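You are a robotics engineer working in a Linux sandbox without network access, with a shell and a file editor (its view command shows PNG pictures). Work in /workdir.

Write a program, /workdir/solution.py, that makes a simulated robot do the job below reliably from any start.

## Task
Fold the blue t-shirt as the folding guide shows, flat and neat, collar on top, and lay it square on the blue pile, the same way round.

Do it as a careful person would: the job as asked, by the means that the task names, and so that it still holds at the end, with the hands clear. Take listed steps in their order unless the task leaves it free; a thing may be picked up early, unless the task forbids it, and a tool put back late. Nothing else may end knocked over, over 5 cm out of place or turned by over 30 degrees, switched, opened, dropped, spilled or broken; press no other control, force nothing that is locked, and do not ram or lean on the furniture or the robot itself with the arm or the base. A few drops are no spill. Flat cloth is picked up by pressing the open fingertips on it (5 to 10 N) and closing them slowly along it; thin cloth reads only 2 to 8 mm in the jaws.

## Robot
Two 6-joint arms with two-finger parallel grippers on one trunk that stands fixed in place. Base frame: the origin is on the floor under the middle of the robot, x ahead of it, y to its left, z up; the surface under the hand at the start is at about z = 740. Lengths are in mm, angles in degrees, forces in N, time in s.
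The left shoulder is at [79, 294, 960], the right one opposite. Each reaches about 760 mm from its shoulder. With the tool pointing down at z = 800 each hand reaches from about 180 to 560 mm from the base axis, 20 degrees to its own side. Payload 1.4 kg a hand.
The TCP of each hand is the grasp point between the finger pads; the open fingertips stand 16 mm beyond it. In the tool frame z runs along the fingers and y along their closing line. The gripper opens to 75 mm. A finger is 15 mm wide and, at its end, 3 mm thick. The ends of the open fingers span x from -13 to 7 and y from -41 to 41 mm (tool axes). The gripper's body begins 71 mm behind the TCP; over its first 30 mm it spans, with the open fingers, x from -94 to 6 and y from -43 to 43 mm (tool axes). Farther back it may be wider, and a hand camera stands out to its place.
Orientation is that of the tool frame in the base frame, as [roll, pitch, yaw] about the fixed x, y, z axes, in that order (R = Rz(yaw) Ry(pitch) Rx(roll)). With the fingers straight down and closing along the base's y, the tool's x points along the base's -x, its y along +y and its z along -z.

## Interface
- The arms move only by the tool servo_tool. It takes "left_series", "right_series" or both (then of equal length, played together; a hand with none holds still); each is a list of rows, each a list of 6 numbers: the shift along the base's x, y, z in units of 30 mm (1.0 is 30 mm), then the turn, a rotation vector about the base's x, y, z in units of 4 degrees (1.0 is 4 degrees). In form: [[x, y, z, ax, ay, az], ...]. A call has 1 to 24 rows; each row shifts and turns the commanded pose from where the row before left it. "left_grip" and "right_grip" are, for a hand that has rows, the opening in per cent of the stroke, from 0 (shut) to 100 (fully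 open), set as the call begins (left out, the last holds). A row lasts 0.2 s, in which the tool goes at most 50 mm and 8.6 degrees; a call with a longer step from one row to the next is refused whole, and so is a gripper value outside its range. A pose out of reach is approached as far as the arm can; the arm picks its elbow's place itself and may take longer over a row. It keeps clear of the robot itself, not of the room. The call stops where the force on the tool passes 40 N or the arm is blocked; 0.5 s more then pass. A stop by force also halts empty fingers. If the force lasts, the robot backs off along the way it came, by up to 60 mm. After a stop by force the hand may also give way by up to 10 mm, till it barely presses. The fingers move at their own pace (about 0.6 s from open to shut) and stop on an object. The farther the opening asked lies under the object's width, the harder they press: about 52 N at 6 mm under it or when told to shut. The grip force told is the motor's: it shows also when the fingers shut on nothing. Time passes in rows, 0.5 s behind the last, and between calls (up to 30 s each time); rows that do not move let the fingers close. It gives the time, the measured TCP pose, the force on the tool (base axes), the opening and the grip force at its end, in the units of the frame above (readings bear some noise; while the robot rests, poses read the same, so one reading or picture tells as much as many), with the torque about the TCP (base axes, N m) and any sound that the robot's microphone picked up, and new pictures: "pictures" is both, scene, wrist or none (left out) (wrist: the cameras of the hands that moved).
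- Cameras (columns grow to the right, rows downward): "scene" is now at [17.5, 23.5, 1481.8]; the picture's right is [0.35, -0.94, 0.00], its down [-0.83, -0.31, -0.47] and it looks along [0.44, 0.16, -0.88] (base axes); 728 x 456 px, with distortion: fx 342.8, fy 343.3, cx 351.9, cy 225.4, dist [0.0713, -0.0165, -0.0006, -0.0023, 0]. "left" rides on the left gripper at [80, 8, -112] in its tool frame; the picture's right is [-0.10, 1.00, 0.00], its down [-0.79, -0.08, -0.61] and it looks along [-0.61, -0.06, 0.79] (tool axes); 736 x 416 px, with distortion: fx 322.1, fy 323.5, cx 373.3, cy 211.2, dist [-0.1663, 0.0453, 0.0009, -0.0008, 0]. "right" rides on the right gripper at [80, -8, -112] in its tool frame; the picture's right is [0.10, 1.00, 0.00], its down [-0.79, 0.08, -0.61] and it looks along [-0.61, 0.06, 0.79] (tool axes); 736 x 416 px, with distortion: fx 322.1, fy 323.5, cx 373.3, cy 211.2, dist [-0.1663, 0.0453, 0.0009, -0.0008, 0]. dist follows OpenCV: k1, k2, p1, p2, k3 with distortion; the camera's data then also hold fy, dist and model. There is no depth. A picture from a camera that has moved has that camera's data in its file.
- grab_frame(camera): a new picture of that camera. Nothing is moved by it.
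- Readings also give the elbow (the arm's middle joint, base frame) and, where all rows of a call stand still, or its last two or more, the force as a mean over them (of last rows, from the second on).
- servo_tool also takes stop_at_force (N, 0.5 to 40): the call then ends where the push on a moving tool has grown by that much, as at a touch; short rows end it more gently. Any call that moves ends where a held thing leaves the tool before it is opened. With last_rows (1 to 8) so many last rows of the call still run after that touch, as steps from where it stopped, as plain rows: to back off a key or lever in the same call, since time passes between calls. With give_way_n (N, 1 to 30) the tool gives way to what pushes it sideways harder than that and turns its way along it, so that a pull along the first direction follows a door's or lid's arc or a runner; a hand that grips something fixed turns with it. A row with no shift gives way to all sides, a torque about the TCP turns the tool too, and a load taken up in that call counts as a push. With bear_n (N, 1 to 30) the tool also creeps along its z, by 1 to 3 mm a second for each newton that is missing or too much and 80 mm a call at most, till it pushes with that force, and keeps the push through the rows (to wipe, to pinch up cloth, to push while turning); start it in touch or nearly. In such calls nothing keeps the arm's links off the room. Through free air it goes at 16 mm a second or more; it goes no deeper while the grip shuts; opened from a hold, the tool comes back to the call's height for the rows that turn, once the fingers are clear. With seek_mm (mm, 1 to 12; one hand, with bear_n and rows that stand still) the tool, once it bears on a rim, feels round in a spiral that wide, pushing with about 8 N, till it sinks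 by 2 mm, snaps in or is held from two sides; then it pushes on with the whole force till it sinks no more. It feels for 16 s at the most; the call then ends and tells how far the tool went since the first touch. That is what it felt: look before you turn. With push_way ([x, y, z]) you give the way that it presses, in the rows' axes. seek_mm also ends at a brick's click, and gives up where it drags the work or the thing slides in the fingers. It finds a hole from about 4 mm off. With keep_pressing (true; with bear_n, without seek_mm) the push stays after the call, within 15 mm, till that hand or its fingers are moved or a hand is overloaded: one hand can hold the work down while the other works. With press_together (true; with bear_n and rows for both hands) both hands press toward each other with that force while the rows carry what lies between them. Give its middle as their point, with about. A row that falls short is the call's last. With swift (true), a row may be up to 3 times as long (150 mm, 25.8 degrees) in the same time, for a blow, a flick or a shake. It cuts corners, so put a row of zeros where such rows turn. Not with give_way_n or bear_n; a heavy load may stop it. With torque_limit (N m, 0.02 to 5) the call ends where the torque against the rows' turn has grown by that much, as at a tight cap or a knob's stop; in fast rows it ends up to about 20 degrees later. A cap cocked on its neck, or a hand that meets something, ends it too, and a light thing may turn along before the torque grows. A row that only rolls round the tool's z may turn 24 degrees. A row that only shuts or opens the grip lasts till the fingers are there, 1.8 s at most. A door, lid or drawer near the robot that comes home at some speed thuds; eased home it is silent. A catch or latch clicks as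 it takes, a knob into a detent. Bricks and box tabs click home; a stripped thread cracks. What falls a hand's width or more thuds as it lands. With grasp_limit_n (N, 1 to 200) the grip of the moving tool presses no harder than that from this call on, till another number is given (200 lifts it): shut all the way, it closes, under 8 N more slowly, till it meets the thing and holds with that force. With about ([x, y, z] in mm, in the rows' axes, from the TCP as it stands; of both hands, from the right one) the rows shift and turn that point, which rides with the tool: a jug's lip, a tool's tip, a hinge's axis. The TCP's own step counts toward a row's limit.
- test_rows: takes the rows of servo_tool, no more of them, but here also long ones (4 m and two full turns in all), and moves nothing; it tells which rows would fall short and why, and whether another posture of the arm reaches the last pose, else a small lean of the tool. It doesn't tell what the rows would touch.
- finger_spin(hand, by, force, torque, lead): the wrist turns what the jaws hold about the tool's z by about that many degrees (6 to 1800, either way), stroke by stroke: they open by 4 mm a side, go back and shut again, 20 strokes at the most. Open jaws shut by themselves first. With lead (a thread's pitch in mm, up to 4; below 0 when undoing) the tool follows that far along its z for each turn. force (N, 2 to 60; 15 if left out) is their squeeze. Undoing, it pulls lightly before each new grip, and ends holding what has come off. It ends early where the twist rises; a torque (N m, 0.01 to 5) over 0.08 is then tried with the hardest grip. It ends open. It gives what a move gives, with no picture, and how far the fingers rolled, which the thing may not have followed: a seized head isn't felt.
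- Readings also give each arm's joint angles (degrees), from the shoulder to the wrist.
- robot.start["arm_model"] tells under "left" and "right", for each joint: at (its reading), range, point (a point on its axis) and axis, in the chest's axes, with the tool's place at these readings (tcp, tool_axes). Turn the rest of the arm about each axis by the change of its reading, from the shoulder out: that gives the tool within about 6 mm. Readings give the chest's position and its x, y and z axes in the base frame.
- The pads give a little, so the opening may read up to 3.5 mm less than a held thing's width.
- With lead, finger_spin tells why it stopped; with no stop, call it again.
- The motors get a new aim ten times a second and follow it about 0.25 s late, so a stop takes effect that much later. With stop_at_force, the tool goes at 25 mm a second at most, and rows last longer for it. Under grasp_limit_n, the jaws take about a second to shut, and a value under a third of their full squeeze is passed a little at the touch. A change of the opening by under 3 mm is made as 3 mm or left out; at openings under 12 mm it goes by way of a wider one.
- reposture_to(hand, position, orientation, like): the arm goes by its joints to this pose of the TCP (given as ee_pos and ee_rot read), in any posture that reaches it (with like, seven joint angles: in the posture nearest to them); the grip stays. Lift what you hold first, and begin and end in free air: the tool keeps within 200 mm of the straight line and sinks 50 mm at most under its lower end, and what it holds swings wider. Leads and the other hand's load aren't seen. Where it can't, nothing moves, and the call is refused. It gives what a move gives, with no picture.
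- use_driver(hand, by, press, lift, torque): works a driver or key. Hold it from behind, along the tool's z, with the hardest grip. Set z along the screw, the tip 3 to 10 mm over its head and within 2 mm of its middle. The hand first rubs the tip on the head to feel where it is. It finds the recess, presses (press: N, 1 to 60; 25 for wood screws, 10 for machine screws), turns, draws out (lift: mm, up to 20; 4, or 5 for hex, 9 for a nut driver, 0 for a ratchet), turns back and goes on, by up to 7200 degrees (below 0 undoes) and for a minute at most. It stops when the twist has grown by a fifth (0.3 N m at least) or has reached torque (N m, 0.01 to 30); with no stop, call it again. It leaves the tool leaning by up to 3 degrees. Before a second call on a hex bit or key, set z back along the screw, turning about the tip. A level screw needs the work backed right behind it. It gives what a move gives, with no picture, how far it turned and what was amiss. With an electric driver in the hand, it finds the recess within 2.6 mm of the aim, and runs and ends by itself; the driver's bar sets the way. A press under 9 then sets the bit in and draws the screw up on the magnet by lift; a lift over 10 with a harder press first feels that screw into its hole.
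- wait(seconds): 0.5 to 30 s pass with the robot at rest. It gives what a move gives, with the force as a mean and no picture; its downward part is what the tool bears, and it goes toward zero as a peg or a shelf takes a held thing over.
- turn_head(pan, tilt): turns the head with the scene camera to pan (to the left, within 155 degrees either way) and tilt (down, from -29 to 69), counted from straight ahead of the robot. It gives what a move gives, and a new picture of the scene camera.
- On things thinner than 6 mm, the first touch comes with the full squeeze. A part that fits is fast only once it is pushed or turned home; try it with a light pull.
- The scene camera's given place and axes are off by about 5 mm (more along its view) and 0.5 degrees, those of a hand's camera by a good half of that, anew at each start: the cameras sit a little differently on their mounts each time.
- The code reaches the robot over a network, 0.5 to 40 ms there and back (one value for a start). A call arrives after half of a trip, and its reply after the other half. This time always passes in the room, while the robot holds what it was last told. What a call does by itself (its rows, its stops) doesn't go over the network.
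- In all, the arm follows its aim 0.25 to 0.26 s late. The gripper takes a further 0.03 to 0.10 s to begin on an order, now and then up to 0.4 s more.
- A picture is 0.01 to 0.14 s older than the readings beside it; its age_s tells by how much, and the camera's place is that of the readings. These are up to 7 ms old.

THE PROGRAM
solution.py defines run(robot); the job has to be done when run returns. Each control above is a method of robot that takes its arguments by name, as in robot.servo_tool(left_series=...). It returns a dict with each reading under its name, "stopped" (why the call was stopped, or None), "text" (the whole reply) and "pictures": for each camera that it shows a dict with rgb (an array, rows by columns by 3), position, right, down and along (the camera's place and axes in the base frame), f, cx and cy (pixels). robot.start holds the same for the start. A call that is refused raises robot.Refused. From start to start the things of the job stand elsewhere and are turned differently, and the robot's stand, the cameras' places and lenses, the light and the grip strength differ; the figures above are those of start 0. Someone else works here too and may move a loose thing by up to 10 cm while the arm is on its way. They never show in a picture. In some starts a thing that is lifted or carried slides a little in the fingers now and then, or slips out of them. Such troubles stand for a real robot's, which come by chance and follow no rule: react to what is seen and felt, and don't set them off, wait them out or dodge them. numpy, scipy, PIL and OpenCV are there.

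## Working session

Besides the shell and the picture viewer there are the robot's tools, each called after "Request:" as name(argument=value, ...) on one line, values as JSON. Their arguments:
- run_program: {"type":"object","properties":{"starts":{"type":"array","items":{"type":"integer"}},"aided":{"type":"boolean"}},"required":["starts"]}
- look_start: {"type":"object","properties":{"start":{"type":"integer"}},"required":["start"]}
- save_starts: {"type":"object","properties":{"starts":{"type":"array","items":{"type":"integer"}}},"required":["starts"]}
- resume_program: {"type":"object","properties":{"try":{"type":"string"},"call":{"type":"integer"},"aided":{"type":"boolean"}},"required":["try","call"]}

Start 0 reads:
time_s: 0.0
left_ee_pos: [335.7, 207.8, 989.4]
left_ee_rot: [-179.5, 0.3, 179.7]
left_ft_force: [0.4, -0.9, -0.6]
left_wrist_torque: [-0.02, 0.03, 0.02]
left_gripper_width: 75.0
left_grip_force: 0.0
left_joint angles: [15.9, 13.0, 0.0, 87.9, 78.8, 89.6, 15.6]
left_elbow: [135.8, 278.0, 1217.2]
right_ee_pos: [269.7, -48.5, 952.3]
right_ee_rot: [180.0, 0.3, -179.7]
right_ft_force: [-0.9, -0.6, 0.9]
right_wrist_torque: [0.0, 0.03, -0.02]
right_gripper_width: 75.0
right_grip_force: 0.1
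right_joint angles: [44.9, 18.8, 0.0, 88.9, 72.1, 90.2, 44.6]
right_elbow: [134.1, -226.0, 1209.9]
chest position: [0.1, -0.1, 960.0]
chest axes: [[1.0, 0.0, 0.0], [0.0, 1.0, 0.0], [0.0, 0.0, 1.0]]
head pan, tilt: [20.3, 61.8]
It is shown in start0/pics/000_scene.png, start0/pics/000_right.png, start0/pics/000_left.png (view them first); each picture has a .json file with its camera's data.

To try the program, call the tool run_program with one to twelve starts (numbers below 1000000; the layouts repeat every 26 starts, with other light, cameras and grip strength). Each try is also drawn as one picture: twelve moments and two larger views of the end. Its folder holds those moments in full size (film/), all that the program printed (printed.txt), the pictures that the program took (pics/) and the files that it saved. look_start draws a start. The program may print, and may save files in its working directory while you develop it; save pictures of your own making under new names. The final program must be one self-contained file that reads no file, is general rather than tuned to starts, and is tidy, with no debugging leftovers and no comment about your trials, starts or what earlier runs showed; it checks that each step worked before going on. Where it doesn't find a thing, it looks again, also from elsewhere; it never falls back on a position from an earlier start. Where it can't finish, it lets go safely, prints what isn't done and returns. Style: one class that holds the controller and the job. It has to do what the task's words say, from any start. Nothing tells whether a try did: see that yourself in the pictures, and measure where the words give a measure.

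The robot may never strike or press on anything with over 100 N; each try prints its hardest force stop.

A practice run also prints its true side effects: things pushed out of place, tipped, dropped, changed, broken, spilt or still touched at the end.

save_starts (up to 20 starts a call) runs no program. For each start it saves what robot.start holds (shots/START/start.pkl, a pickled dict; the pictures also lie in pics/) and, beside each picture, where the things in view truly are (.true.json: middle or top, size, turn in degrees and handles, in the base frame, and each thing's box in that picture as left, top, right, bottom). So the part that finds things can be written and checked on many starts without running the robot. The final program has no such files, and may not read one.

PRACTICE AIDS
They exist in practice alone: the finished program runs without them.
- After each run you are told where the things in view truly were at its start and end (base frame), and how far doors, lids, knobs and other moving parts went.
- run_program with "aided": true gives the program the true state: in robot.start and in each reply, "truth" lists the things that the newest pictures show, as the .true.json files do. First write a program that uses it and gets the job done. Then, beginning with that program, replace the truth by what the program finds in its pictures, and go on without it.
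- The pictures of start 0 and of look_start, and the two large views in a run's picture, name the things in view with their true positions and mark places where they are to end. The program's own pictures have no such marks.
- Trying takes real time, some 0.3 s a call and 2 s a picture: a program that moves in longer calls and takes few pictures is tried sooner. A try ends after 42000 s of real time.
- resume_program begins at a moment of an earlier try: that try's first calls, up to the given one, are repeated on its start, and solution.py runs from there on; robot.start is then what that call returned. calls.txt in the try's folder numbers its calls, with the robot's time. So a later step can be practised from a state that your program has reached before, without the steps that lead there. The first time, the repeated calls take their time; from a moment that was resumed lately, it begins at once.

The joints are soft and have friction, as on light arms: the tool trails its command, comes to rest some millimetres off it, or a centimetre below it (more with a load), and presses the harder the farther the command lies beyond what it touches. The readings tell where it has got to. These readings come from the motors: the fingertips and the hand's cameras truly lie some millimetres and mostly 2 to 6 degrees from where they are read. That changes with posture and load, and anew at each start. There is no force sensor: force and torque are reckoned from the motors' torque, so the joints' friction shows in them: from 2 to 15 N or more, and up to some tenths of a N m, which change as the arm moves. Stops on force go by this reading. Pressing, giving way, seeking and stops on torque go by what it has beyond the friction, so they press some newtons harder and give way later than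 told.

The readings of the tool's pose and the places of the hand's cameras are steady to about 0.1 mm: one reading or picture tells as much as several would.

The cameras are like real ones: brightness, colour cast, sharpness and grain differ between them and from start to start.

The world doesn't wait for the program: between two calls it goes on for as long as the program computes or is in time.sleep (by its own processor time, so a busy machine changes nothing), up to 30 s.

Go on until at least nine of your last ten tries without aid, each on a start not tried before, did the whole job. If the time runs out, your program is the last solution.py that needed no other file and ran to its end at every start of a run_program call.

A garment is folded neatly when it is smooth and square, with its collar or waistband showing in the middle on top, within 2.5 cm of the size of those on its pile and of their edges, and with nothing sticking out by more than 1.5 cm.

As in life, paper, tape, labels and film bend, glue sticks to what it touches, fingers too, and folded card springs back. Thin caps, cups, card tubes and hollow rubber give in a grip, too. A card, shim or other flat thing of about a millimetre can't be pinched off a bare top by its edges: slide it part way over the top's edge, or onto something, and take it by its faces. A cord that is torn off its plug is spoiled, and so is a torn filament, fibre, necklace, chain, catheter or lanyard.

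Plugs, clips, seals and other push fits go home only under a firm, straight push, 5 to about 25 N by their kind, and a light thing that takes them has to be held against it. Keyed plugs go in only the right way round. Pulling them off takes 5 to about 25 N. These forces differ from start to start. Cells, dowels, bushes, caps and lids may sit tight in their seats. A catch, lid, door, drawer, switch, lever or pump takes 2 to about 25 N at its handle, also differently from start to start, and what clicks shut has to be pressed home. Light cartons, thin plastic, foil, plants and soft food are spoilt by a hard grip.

```bash
cd /workdir; ls -laR . | head -50; cat start0/pics/*.json; nproc; free -g; python3 -c "import cv2, scipy, numpy; print(cv2.__version__, scipy.__version__, numpy.__version__)"
```

```text
.:
total 16
drwxr-xr-x  4 agent agent 4096 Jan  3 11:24 .
drwxr-xr-x 22 root  root  4096 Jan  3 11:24 ..
drwxr-xr-x  2 agent agent 4096 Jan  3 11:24 pics
drwxr-xr-x  3 agent agent 4096 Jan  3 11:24 start0

./pics:
total 8
drwxr-xr-x 2 agent agent 4096 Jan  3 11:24 .
drwxr-xr-x 4 agent agent 4096 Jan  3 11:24 ..

./start0:
total 12
drwxr-xr-x 3 agent agent 4096 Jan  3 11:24 .
drwxr-xr-x 4 agent agent 4096 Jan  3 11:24 ..
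drwxr-xr-x 2 agent agent 4096 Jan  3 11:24 pics

./start0/pics:
total 1148
drwxr-xr-x 2 agent agent   4096 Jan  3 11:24 .
drwxr-xr-x 3 agent agent   4096 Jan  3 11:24 ..
-rw-r--r-- 1 agent agent    276 Jan  1  1970 000_left.json
-rw-r--r-- 1 agent agent 374799 Jan  1  1970 000_left.png
-rw-r--r-- 1 agent agent    276 Jan  1  1970 000_right.json
-rw-r--r-- 1 agent agent 362462 Jan  1  1970 000_right.png
-rw-r--r-- 1 agent agent    274 Jan  1  1970 000_scene.json
-rw-r--r-- 1 agent agent 412141 Jan  1  1970 000_scene.png
{"position": [255.3, 216.5, 1100.6], "right": [0.1027, 0.9947, -0.0094], "down": [0.784, -0.0751, 0.6161], "along": [0.6121, -0.0706, -0.7876], "f": 322.1, "cx": 373.3, "cy": 211.2, "fy": 323.5, "dist": [-0.1663, 0.0453, 0.0009, -0.0008, 0], "model": "radial", "age_s": 0.034}{"position": [190.6, -54.8, 1064.0], "right": [-0.1029, 0.9947, -0.0014], "down": [0.7831, 0.0818, 0.6165], "along": [0.6134, 0.0623, -0.7873], "f": 322.1, "cx": 373.3, "cy": 211.2, "fy": 323.5, "dist": [-0.1663, 0.0453, 0.0009, -0.0008, 0], "model": "radial", "age_s": 0.026}{"position": [17.5, 23.5, 1481.8], "right": [0.3472, -0.9378, 0.0], "down": [-0.8261, -0.3058, -0.4733], "along": [0.4439, 0.1643, -0.8809], "f": 342.8, "cx": 351.9, "cy": 225.4, "fy": 343.3, "dist": [0.0713, -0.0165, -0.0006, -0.0023, 0], "model": "radial", "age_s": 0.031}2
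               total        used        free      shared  buff/cache   available
Mem:               3           0           3           0           0           3
Swap:              0           0           0
4.12.0 1.16.1 2.3.5
```

View /workdir/start0/pics/000_scene.png

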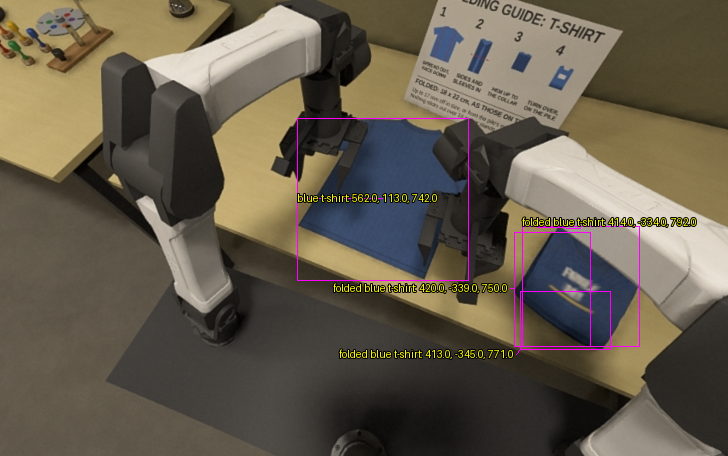

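View /workdir/start0/pics/000_right.png

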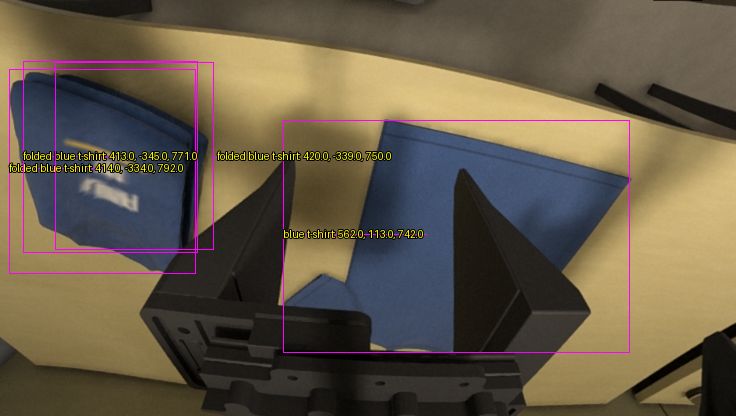

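View /workdir/start0/pics/000_left.png

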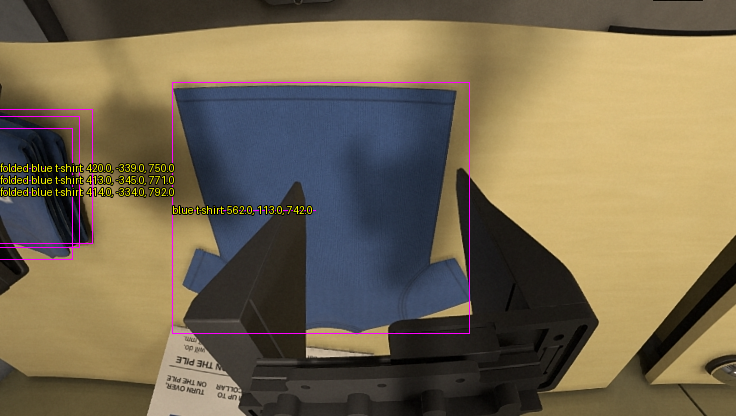

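Request:
save_starts(starts=[0,1,2,3,4,5,6,7,8,9,10,11,12,13,14,15,16,17,18,19])

```text
shots/0: start.pkl, pics/000_scene.true.json, pics/000_right.true.json, pics/000_left.true.json
shots/1: start.pkl, pics/000_scene.true.json, pics/000_right.true.json, pics/000_left.true.json
shots/2: start.pkl, pics/000_scene.true.json, pics/000_right.true.json, pics/000_left.true.json
shots/3: start.pkl, pics/000_scene.true.json, pics/000_right.true.json, pics/000_left.true.json
shots/4: start.pkl, pics/000_scene.true.json, pics/000_right.true.json, pics/000_left.true.json
shots/5: start.pkl, pics/000_scene.true.json, pics/000_right.true.json, pics/000_left.true.json
shots/6: start.pkl, pics/000_scene.true.json, pics/000_right.true.json, pics/000_left.true.json
shots/7: start.pkl, pics/000_scene.true.json, pics/000_right.true.json, pics/000_left.true.json
shots/8: start.pkl, pics/000_scene.true.json, pics/000_right.true.json, pics/000_left.true.json
shots/9: start.pkl, pics/000_scene.true.json, pics/000_right.true.json, pics/000_left.true.json
shots/10: start.pkl, pics/000_scene.true.json, pics/000_right.true.json, pics/000_left.true.json
shots/11: start.pkl, pics/000_scene.true.json, pics/000_right.true.json, pics/000_left.true.json
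shots/12: start.pkl, pics/000_scene.true.json, pics/000_right.true.json, pics/000_left.true.json
shots/13: start.pkl, pics/000_scene.true.json, pics/000_right.true.json, pics/000_left.true.json
shots/14: start.pkl, pics/000_scene.true.json, pics/000_right.true.json, pics/000_left.true.json
shots/15: start.pkl, pics/000_scene.true.json, pics/000_right.true.json, pics/000_left.true.json
shots/16: start.pkl, pics/000_scene.true.json, pics/000_right.true.json, pics/000_left.true.json
shots/17: start.pkl, pics/000_scene.true.json, pics/000_right.true.json, pics/000_left.true.json
shots/18: start.pkl, pics/000_scene.true.json, pics/000_right.true.json, pics/000_left.true.json
shots/19: start.pkl, pics/000_scene.true.json, pics/000_right.true.json, pics/000_left.true.json
```

Request:
save_starts(starts=[20,21,22,23,24,25])

```text
shots/20: start.pkl, pics/000_scene.true.json, pics/000_right.true.json, pics/000_left.true.json
shots/21: start.pkl, pics/000_scene.true.json, pics/000_right.true.json, pics/000_left.true.json
shots/22: start.pkl, pics/000_scene.true.json, pics/000_right.true.json, pics/000_left.true.json
shots/23: start.pkl, pics/000_scene.true.json, pics/000_right.true.json, pics/000_left.true.json
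shots/24: start.pkl, pics/000_scene.true.json, pics/000_right.true.json, pics/000_left.true.json
shots/25: start.pkl, pics/000_scene.true.json, pics/000_right.true.json, pics/000_left.true.json
```

```bash
cd /workdir; python3 -c "
from PIL import Image
im=Image.open('start0/pics/000_scene.png').crop((390,0,640,150)).resize((1250,750),Image.LANCZOS); im.save('/tmp/g.png')"
```

```text
(no output)
```

View /tmp/g.png

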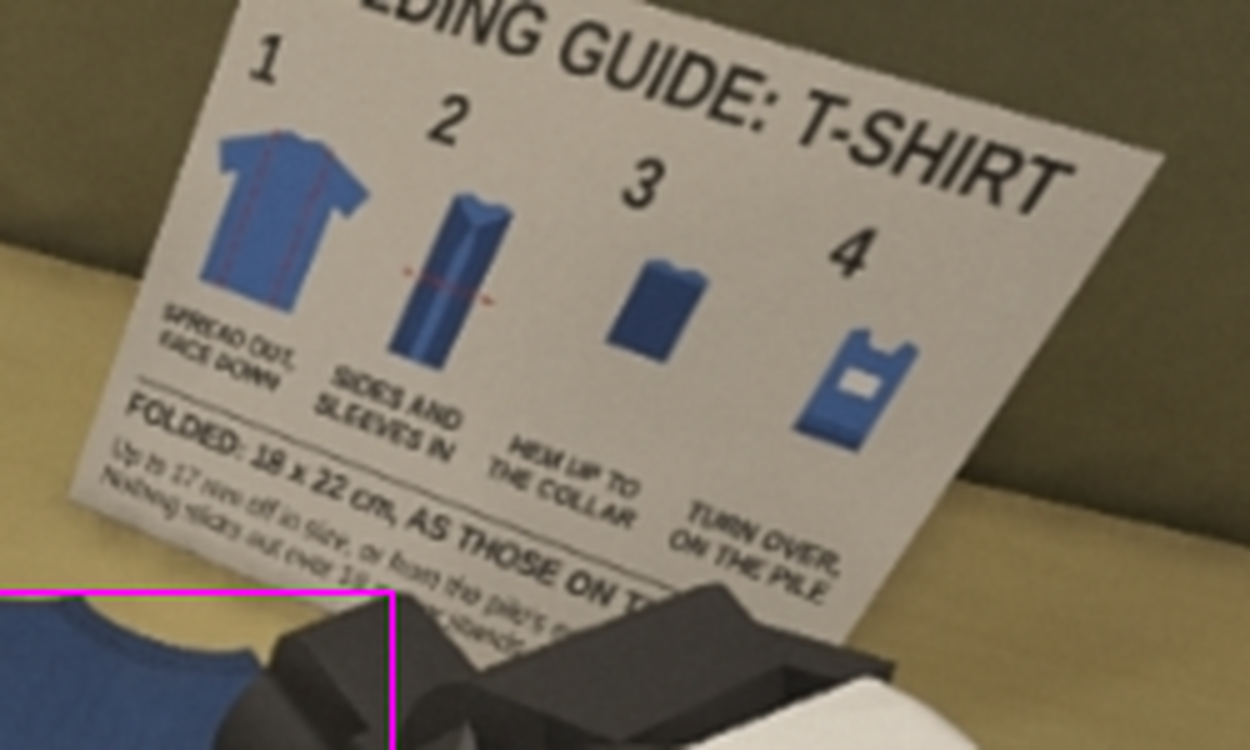

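```bash
cd /workdir; ls shots/0 shots/0/pics; cat shots/0/pics/000_scene.true.json; echo; python3 -c "
import pickle
d=pickle.load(open('shots/0/start.pkl','rb'))
for k,v in d.items():
    if k=='pictures':
        for c,p in v.items(): print(c,{a:(b if a!='rgb' else b.shape) for a,b in p.items()})
    else: print(k,':',v)
"
python3 -c "
from PIL import Image
for n,rng in enumerate([range(0,9),range(9,18),range(18,26)]):
    M=Image.new('RGB',(728*3,456*3))
    for i,s in enumerate(rng):
        M.paste(Image.open(f'shots/{s}/pics/000_scene.png'),((i%3)*728,(i//3)*456))
    M.save(f'/tmp/m{n}.png')
"
```

```text
shots/0:
pics
start.pkl

shots/0/pics:
000_left.json
000_left.png
000_left.true.json
000_right.json
000_right.png
000_right.true.json
000_scene.json
000_scene.png
000_scene.true.json
{"time_s": 0.0, "things": [{"name": "blue t-shirt", "centre": [562.0, 113.0, 742.0], "corners": [[316.0, -31.0, 742.0], [653.0, -148.0, 743.0], [699.0, 354.0, 743.0], [347.0, 300.0, 742.0]], "top_z": 748.0, "own_corners": [[316.0, -31.0, 742.0], [347.0, 300.0, 742.0], [699.0, 354.0, 743.0], [653.0, -148.0, 743.0]], "lies_open": 1.0, "neck": [764.0, 95.0, 742.0], "box": [297, 118, 468, 280]}, {"name": "folded blue t-shirt", "centre": [414.0, -334.0, 792.0], "size": [189.0, 229.0, 21.0], "yaw": -110.0, "tilt": 0, "foot_top_z": [782.0, 802.0], "box": [522, 226, 639, 346]}, {"name": "folded blue t-shirt", "centre": [413.0, -345.0, 771.0], "size": [189.0, 229.0, 21.0], "yaw": -109.0, "tilt": 0, "foot_top_z": [758.0, 783.0], "box": [520, 291, 610, 349]}, {"name": "folded blue t-shirt", "centre": [420.0, -339.0, 750.0], "size": [189.0, 229.0, 21.0], "yaw": -112.0, "tilt": 0, "foot_top_z": [738.0, 762.0], "box": [514, 232, 590, 346]}]}
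stopped : None
text : time_s: 0.0
left_ee_pos: [335.7, 207.8, 989.4]
left_ee_rot: [-179.5, 0.3, 179.7]
left_ft_force: [0.4, -0.9, -0.6]
left_wrist_torque: [-0.02, 0.03, 0.02]
left_gripper_width: 75.0
left_grip_force: 0.0
left_joint angles: [15.9, 13.0, 0.0, 87.9, 78.8, 89.6, 15.6]
left_elbow: [135.8, 278.0, 1217.2]
right_ee_pos: [269.7, -48.5, 952.3]
right_ee_rot: [180.0, 0.3, -179.7]
right_ft_force: [-0.9, -0.6, 0.9]
right_wrist_torque: [0.0, 0.03, -0.02]
right_gripper_width: 75.0
right_grip_force: 0.1
right_joint angles: [44.9, 18.8, 0.0, 88.9, 72.1, 90.2, 44.6]
right_elbow: [134.1, -226.0, 1209.9]
chest position: [0.1, -0.1, 960.0]
chest axes: [[1.0, 0.0, 0.0], [0.0, 1.0, 0.0], [0.0, 0.0, 1.0]]
head pan, tilt: [20.3, 61.8]
time_s : 0.0
left_ee_pos : [335.7, 207.8, 989.4]
left_ee_rot : [-179.5, 0.3, 179.7]
left_ft_force : [0.4, -0.9, -0.6]
left_wrist_torque : [-0.02, 0.03, 0.02]
left_gripper_width : 75.0
left_grip_force : 0.0
left_joint angles : [15.9, 13.0, 0.0, 87.9, 78.8, 89.6, 15.6]
left_elbow : [135.8, 278.0, 1217.2]
right_ee_pos : [269.7, -48.5, 952.3]
right_ee_rot : [180.0, 0.3, -179.7]
right_ft_force : [-0.9, -0.6, 0.9]
right_wrist_torque : [0.0, 0.03, -0.02]
right_gripper_width : 75.0
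right_grip_force : 0.1
right_joint angles : [44.9, 18.8, 0.0, 88.9, 72.1, 90.2, 44.6]
right_elbow : [134.1, -226.0, 1209.9]
chest position : [0.1, -0.1, 960.0]
chest axes : [[1.0, 0.0, 0.0], [0.0, 1.0, 0.0], [0.0, 0.0, 1.0]]
head pan, tilt : [20.3, 61.8]
scene {'position': array([  17.5,   23.5, 1481.8]), 'right': array([ 0.3472, -0.9378,  0.    ]), 'down': array([-0.8261, -0.3058, -0.4733]), 'along': array([ 0.4439,  0.1643, -0.8809]), 'f': 342.8, 'cx': 351.9, 'cy': 225.4, 'fy': 343.3, 'dist': array([ 0.0713, -0.0165, -0.0006, -0.0023,  0.    ]), 'model': 'radial', 'age_s': 0.031, 'rgb': (456, 728, 3)}
right {'position': array([ 190.6,  -54.8, 1064. ]), 'right': array([-0.1029,  0.9947, -0.0014]), 'down': array([0.7831, 0.0818, 0.6165]), 'along': array([ 0.6134,  0.0623, -0.7873]), 'f': 322.1, 'cx': 373.3, 'cy': 211.2, 'fy': 323.5, 'dist': array([-0.1663,  0.0453,  0.0009, -0.0008,  0.    ]), 'model': 'radial', 'age_s': 0.026, 'rgb': (416, 736, 3)}
left {'position': array([ 255.3,  216.5, 1100.6]), 'right': array([ 0.1027,  0.9947, -0.0094]), 'down': array([ 0.784 , -0.0751,  0.6161]), 'along': array([ 0.6121, -0.0706, -0.7876]), 'f': 322.1, 'cx': 373.3, 'cy': 211.2, 'fy': 323.5, 'dist': array([-0.1663,  0.0453,  0.0009, -0.0008,  0.    ]), 'model': 'radial', 'age_s': 0.034, 'rgb': (416, 736, 3)}
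arm_model : {'left': {'at': [15.89, 12.97, 0.0, 87.89, 78.76, 89.57, 15.6], 'range': [[-148.0, 173.0], [-88.0, 118.0], [0.0, 0.0], [2.0, 175.0], [-88.0, 88.0], [2.0, 178.0], [-118.0, 118.0]], 'point': [[60.0, 300.0, -40.9], [79.2, 294.5, 0.0], [79.2, 294.5, 0.0], [136.2, 278.3, 257.3], [378.5, 209.3, 270.0], [417.0, 198.4, 196.3], [379.1, 208.9, 160.7]], 'axis': [[0.0, 0.0, -1.0], [0.2738, 0.9618, 0.0], [0.0, 0.0, 0.0], [0.2738, 0.9618, 0.0], [0.2738, 0.9618, 0.0], [0.9618, -0.2738, 0.0067], [-0.0044, 0.009, 1.0]], 'slides': [False, False, False, False, False, False, False], 'tcp': [335.7, 207.9, 29.5], 'tool_axes': [[-1.0, 0.005, -0.0044], [0.005, 0.9999, -0.009], [0.0044, -0.009, -1.0]]}, 'right': {'at': [44.9, 18.76, 0.0, 88.88, 72.14, 90.24, 44.61], 'range': [[-148.0, 173.0], [-88.0, 118.0], [0.0, 0.0], [2.0, 175.0], [-88.0, 88.0], [2.0, 178.0], [-118.0, 118.0]], 'point': [[60.0, -300.0, -40.9], [74.1, -285.9, 0.0], [74.1, -285.9, 0.0], [134.3, -226.0, 250.0], [312.6, -48.3, 233.0], [340.8, -20.2, 159.1], [313.0, -48.1, 123.7]], 'axis': [[0.0, 0.0, 1.0], [-0.7058, 0.7084, 0.0], [0.0, 0.0, 0.0], [-0.7058, 0.7084, 0.0], [-0.7058, 0.7084, 0.0], [-0.7084, -0.7058, -0.004], [0.0058, -0.0001, -1.0]], 'slides': [False, False, False, False, False, False, False], 'tcp': [269.7, -48.4, -7.6], 'tool_axes': [[-1.0, -0.005, -0.0058], [-0.005, 1.0, -0.0002], [0.0058, -0.0001, -1.0]]}}
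```

View /tmp/m0.png

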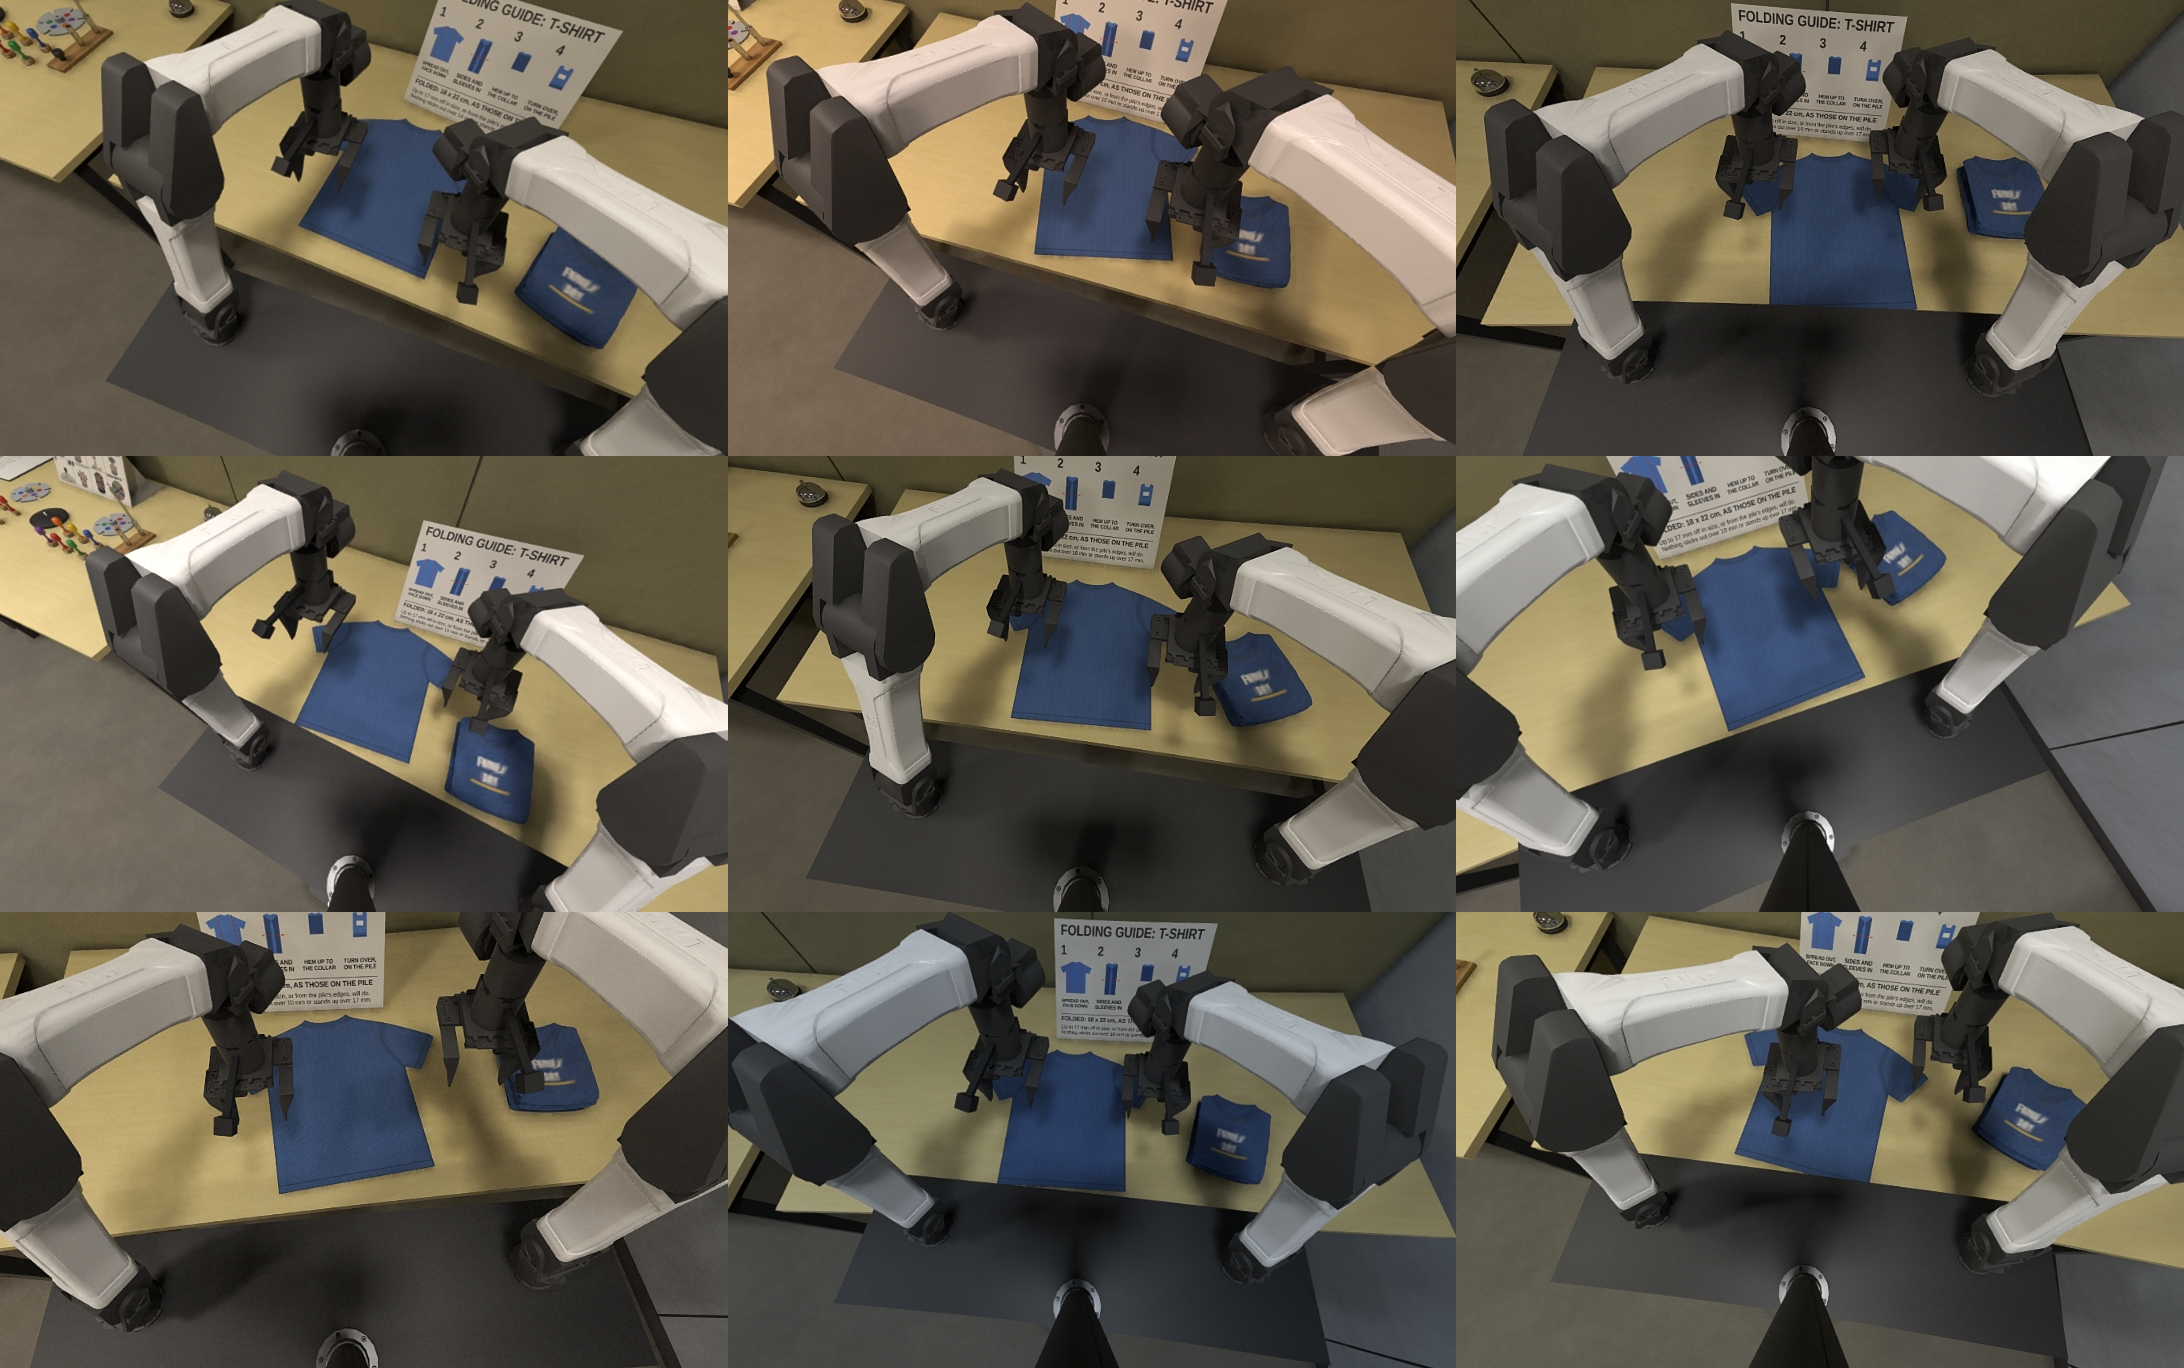

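```bash
cd /workdir; python3 -c "
import json,pickle,numpy as np
for s in range(26):
    t=json.load(open(f'shots/{s}/pics/000_scene.true.json'))['things']
    d=pickle.load(open(f'shots/{s}/start.pkl','rb'))
    sh=[x for x in t if x['name']=='blue t-shirt'][0]
    c=np.array(sh['own_corners'])
    hem=c[1]-c[0]; mid=(c[0]+c[1])/2
    ax=np.array(sh['neck'])-mid
    p=[x for x in t if x['name']!='blue t-shirt']
    print(s,'c',sh['centre'],'hem',c[0][:2],c[1][:2],'w %.0f L %.0f yaw %.1f'%(np.linalg.norm(hem),np.linalg.norm(ax),np.degrees(np.arctan2(ax[1],ax[0]))),'sl',c[2][:2],c[3][:2],'neck',sh['neck'][:2],'top',sh['top_z'])
    print('    ',[(x['name'][:8],x['centre'],x.get('yaw')) for x in p], p[0]['size'],d['head pan, tilt'],d['pictures']['scene']['position'],d['pictures']['scene']['f'], d['chest position'])
"

```

```text
0 c [562.0, 113.0, 742.0] hem [316. -31.] [347. 300.] w 332 L 434 yaw -5.2 sl [699. 354.] [ 653. -148.] neck [764.0, 95.0] top 748.0
     [('folded b', [414.0, -334.0, 792.0], -110.0), ('folded b', [413.0, -345.0, 771.0], -109.0), ('folded b', [420.0, -339.0, 750.0], -112.0)] [189.0, 229.0, 21.0] [20.3, 61.8] [  17.5   23.5 1481.8] 342.8 [0.1, -0.1, 960.0]
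1 c [520.0, 118.0, 742.0] hem [ 339. -103.] [253. 218.] w 332 L 434 yaw 15.0 sl [565. 391.] [696. -96.] neck [715.0, 170.0] top 748.0
     [('folded b', [438.0, -241.0, 792.0], -85.0), ('folded b', [444.0, -244.0, 771.0], -84.0), ('folded b', [450.0, -240.0, 750.0], -87.0)] [189.0, 229.0, 21.0] [17.9, 63.4] [  15.1   19.7 1482.5] 329.0 [-0.0, -0.1, 959.9]
2 c [412.0, -55.0, 742.0] hem [ 192. -237.] [169.  95.] w 333 L 434 yaw 3.8 sl [509. 204.] [ 543. -299.] neck [614.0, -42.0] top 749.0
     [('folded b', [481.0, -470.0, 792.0], -91.0), ('folded b', [484.0, -478.0, 771.0], -90.0), ('folded b', [490.0, -474.0, 750.0], -93.0)] [189.0, 229.0, 21.0] [2.5, 63.0] [  18.7    2.8 1483. ] 327.5 [-0.1, -0.1, 960.0]
3 c [442.0, 167.0, 742.0] hem [234. -28.] [191. 302.] w 333 L 434 yaw 7.5 sl [523. 432.] [589. -68.] neck [643.0, 194.0] top 748.0
     [('folded b', [318.0, -203.0, 792.0], -85.0), ('folded b', [324.0, -205.0, 771.0], -84.0), ('folded b', [329.0, -201.0, 750.0], -86.0)] [189.0, 229.0, 21.0] [26.9, 60.3] [  14.7   30.8 1486.2] 274.5 [0.2, 0.1, 960.0]
4 c [510.0, 69.0, 742.0] hem [ 289. -112.] [268. 220.] w 333 L 434 yaw 3.6 sl [608. 328.] [ 639. -176.] neck [712.0, 81.0] top 750.0
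     [('folded b', [449.0, -331.0, 792.0], -65.0), ('folded b', [455.0, -340.0, 771.0], -64.0), ('folded b', [458.0, -331.0, 750.0], -67.0)] [189.0, 229.0, 21.0] [8.9, 62.9] [  18.1   10.  1483.1] 330.9 [0.1, -0.1, 959.9]
5 c [442.0, -58.0, 742.0] hem [ 219. -236.] [202.  96.] w 332 L 434 yaw 2.9 sl [543. 199.] [ 567. -301.] neck [644.0, -48.0] top 763.0
     [('folded b', [490.0, -410.0, 792.0], -68.0), ('folded b', [496.0, -416.0, 771.0], -67.0), ('folded b', [499.0, -407.0, 750.0], -70.0)] [189.0, 229.0, 21.0] [-19.7, 70.1] [   6.   -18.7 1475.5] 335.7 [0.1, 0.0, 959.9]
6 c [492.0, -24.0, 742.0] hem [ 278. -213.] [245. 119.] w 334 L 435 yaw 5.7 sl [582. 238.] [ 631. -264.] neck [694.0, -4.0] top 748.0
     [('folded b', [490.0, -494.0, 792.0], -93.0), ('folded b', [493.0, -503.0, 771.0], -92.0), ('folded b', [499.0, -499.0, 750.0], -94.0)] [189.0, 229.0, 21.0] [-4.9, 64.3] [  16.9   -5.4 1481.5] 362.8 [0.1, 0.2, 960.0]
7 c [429.0, 80.0, 742.0] hem [204. -97.] [190. 236.] w 333 L 434 yaw 2.6 sl [532. 337.] [ 554. -167.] neck [631.0, 89.0] top 748.0
     [('folded b', [377.0, -356.0, 792.0], -104.0), ('folded b', [378.0, -366.0, 771.0], -103.0), ('folded b', [384.0, -359.0, 750.0], -105.0)] [189.0, 229.0, 21.0] [6.2, 66.0] [  14.6    6.6 1479.7] 289.2 [-0.2, -0.2, 959.9]
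8 c [425.0, 12.0, 742.0] hem [ 172. -121.] [219. 209.] w 333 L 434 yaw -8.1 sl [573. 245.] [ 503. -254.] neck [625.0, -17.0] top 749.0
     [('folded b', [400.0, -483.0, 792.0], -119.0), ('folded b', [398.0, -487.0, 771.0], -118.0), ('folded b', [405.0, -483.0, 750.0], -120.0)] [189.0, 229.0, 21.0] [7.3, 69.4] [   9.9    7.1 1476.3] 310.5 [-0.2, -0.0, 960.1]
9 c [496.0, -63.0, 742.0] hem [ 271. -238.] [258.  94.] w 332 L 434 yaw 2.2 sl [600. 194.] [ 620. -311.] neck [698.0, -55.0] top 748.0
     [('folded b', [330.0, -359.0, 792.0], -99.0), ('folded b', [332.0, -368.0, 771.0], -98.0), ('folded b', [338.0, -365.0, 750.0], -100.0)] [189.0, 229.0, 21.0] [-15.1, 66.5] [  12.1  -15.7 1479.1] 318.1 [0.1, -0.0, 960.1]
10 c [424.0, 65.0, 742.0] hem [ 218. -132.] [172. 198.] w 333 L 434 yaw 7.9 sl [503. 331.] [ 571. -169.] neck [625.0, 93.0] top 751.0
     [('folded b', [292.0, -367.0, 792.0], -91.0), ('folded b', [296.0, -374.0, 771.0], -89.0), ('folded b', [301.0, -370.0, 750.0], -92.0)] [189.0, 229.0, 21.0] [19.9, 65.8] [  11.4   20.8 1479.8] 341.2 [-0.1, -0.1, 960.2]
11 c [480.0, 39.0, 742.0] hem [ 244. -123.] [252. 210.] w 333 L 434 yaw -1.3 sl [600. 289.] [ 589. -216.] neck [682.0, 34.0] top 748.0
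     [('folded b', [410.0, -320.0, 792.0], -84.0), ('folded b', [416.0, -321.0, 771.0], -83.0), ('folded b', [421.0, -316.0, 750.0], -85.0)] [189.0, 229.0, 21.0] [-7.1, 66.7] [  13.6   -7.4 1479. ] 309.5 [0.1, -0.1, 960.0]
12 c [435.0, 61.0, 742.0] hem [ 248. -154.] [171. 170.] w 333 L 434 yaw 13.3 sl [487. 332.] [ 605. -157.] neck [632.0, 108.0] top 751.0
     [('folded b', [418.0, -345.0, 792.0], -93.0), ('folded b', [421.0, -354.0, 771.0], -92.0), ('folded b', [427.0, -350.0, 750.0], -95.0)] [189.0, 229.0, 21.0] [14.1, 63.6] [  16.1   15.6 1482.3] 309.0 [-0.0, -0.1, 959.9]
13 c [482.0, -13.0, 742.0] hem [ 258. -190.] [242. 143.] w 333 L 434 yaw 2.7 sl [584. 245.] [ 608. -259.] neck [684.0, -3.0] top 748.0
     [('folded b', [482.0, -486.0, 792.0], -83.0), ('folded b', [489.0, -487.0, 771.0], -82.0), ('folded b', [494.0, -481.0, 750.0], -85.0)] [189.0, 229.0, 21.0] [-7.5, 65.1] [  17.8   -8.4 1475.9] 342.7 [-0.1, 0.2, 959.9]
14 c [412.0, 140.0, 742.0] hem [175. -19.] [186. 314.] w 333 L 435 yaw -1.8 sl [535. 388.] [ 519. -116.] neck [615.0, 134.0] top 748.0
     [('folded b', [417.0, -363.0, 792.0], -76.0), ('folded b', [424.0, -363.0, 771.0], -75.0), ('folded b', [428.0, -356.0, 750.0], -78.0)] [189.0, 229.0, 21.0] [25.4, 66.9] [   8.3   25.9 1477.6] 268.8 [-0.1, 0.2, 960.0]
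15 c [448.0, 32.0, 742.0] hem [ 259. -182.] [184. 142.] w 333 L 435 yaw 13.0 sl [502. 304.] [ 616. -188.] neck [645.0, 78.0] top 748.0
     [('folded b', [306.0, -451.0, 792.0], -93.0), ('folded b', [309.0, -460.0, 771.0], -92.0), ('folded b', [314.0, -456.0, 750.0], -94.0)] [189.0, 229.0, 21.0] [16.9, 66.8] [  11.3   17.5 1479. ] 363.7 [-0.0, -0.0, 960.0]
16 c [464.0, 58.0, 742.0] hem [ 225. -100.] [238. 233.] w 333 L 435 yaw -2.2 sl [588. 305.] [ 568. -199.] neck [666.0, 50.0] top 748.0
     [('folded b', [330.0, -466.0, 792.0], -81.0), ('folded b', [336.0, -467.0, 771.0], -80.0), ('folded b', [341.0, -461.0, 750.0], -83.0)] [189.0, 229.0, 21.0] [20.6, 64.6] [  12.8   22.  1481.3] 277.4 [0.0, 0.1, 960.0]
17 c [426.0, 153.0, 742.0] hem [191.  -8.] [199. 325.] w 333 L 434 yaw -1.4 sl [547. 402.] [ 535. -102.] neck [629.0, 148.0] top 748.0
     [('folded b', [330.0, -279.0, 792.0], -84.0), ('folded b', [336.0, -280.0, 771.0], -83.0), ('folded b', [341.0, -276.0, 750.0], -86.0)] [189.0, 229.0, 21.0] [18.4, 65.9] [  11.9   19.2 1479.7] 358.6 [-0.1, -0.1, 960.1]
18 c [498.0, 87.0, 742.0] hem [ 283. -102.] [250. 230.] w 334 L 435 yaw 5.7 sl [587. 349.] [ 637. -153.] neck [699.0, 107.0] top 748.0
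     [('folded b', [479.0, -363.0, 792.0], -88.0), ('folded b', [486.0, -364.0, 771.0], -87.0)] [189.0, 229.0, 21.0] [30.9, 64.7] [   7.7   32.2 1481.2] 319.6 [-0.1, 0.0, 960.0]
19 c [444.0, -82.0, 742.0] hem [ 209. -244.] [215.  89.] w 333 L 434 yaw -1.1 sl [563. 168.] [ 553. -337.] neck [646.0, -86.0] top 748.0
     [('folded b', [329.0, -523.0, 792.0], -119.0), ('folded b', [327.0, -528.0, 771.0], -118.0), ('folded b', [334.0, -524.0, 750.0], -121.0)] [189.0, 229.0, 21.0] [-1.3, 64.5] [  16.8   -1.5 1481.3] 375.2 [0.0, 0.0, 959.8]
20 c [431.0, 130.0, 742.0] hem [222. -64.] [180. 266.] w 333 L 434 yaw 7.3 sl [513. 395.] [ 576. -106.] neck [632.0, 156.0] top 748.0
     [('folded b', [303.0, -322.0, 792.0], -77.0), ('folded b', [309.0, -323.0, 771.0], -76.0), ('folded b', [313.0, -315.0, 750.0], -79.0)] [189.0, 229.0, 21.0] [19.4, 66.2] [  11.2   20.2 1479.6] 271.9 [-0.2, -0.2, 960.0]
21 c [478.0, 24.0, 742.0] hem [ 260. -160.] [234. 172.] w 333 L 434 yaw 4.5 sl [572. 284.] [ 612. -219.] neck [680.0, 40.0] top 751.0
     [('folded b', [416.0, -446.0, 792.0], -98.0), ('folded b', [419.0, -456.0, 771.0], -96.0), ('folded b', [424.0, -453.0, 750.0], -99.0)] [189.0, 229.0, 21.0] [37.3, 68.8] [-5.0000e-01  3.4600e+01  1.4769e+03] 266.6 [-0.0, -0.1, 960.1]
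22 c [492.0, -5.0, 742.0] hem [ 291. -208.] [235. 120.] w 333 L 434 yaw 9.8 sl [562. 263.] [ 647. -234.] neck [691.0, 30.0] top 748.0
     [('folded b', [465.0, -432.0, 792.0], -125.0), ('folded b', [462.0, -436.0, 771.0], -124.0), ('folded b', [470.0, -435.0, 750.0], -127.0)] [189.0, 229.0, 21.0] [5.2, 64.7] [  16.2    5.8 1481.1] 307.6 [0.0, 0.1, 959.9]
23 c [429.0, 38.0, 742.0] hem [ 201. -133.] [194. 200.] w 333 L 435 yaw 1.3 sl [539. 293.] [ 549. -211.] neck [632.0, 43.0] top 749.0
     [('folded b', [374.0, -425.0, 792.0], -65.0), ('folded b', [379.0, -434.0, 771.0], -64.0), ('folded b', [382.0, -426.0, 750.0], -67.0)] [189.0, 229.0, 21.0] [2.0, 64.0] [  17.5    2.2 1481.9] 371.0 [-0.0, 0.0, 960.1]
24 c [454.0, -22.0, 742.0] hem [ 218. -183.] [227. 150.] w 333 L 435 yaw -1.4 sl [573. 227.] [ 563. -277.] neck [657.0, -27.0] top 750.0
     [('folded b', [338.0, -425.0, 792.0], -98.0), ('folded b', [340.0, -433.0, 771.0], -97.0), ('folded b', [346.0, -430.0, 750.0], -100.0), ('folding ', [756.0, -175.0, 873.0], -95.0)] [189.0, 229.0, 21.0] [-2.1, 66.7] [  14.    -2.2 1478.9] 298.7 [-0.0, -0.1, 960.0]
25 c [440.0, 33.0, 742.0] hem [ 222. -151.] [196. 181.] w 333 L 434 yaw 4.5 sl [535. 294.] [ 574. -210.] neck [642.0, 49.0] top 748.0
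     [('folded b', [317.0, -274.0, 792.0], -85.0), ('folded b', [324.0, -278.0, 771.0], -84.0), ('folded b', [328.0, -273.0, 750.0], -87.0)] [189.0, 229.0, 21.0] [-6.1, 69.3] [  10.1   -6.  1476.3] 365.1 [0.1, 0.1, 959.8]
```

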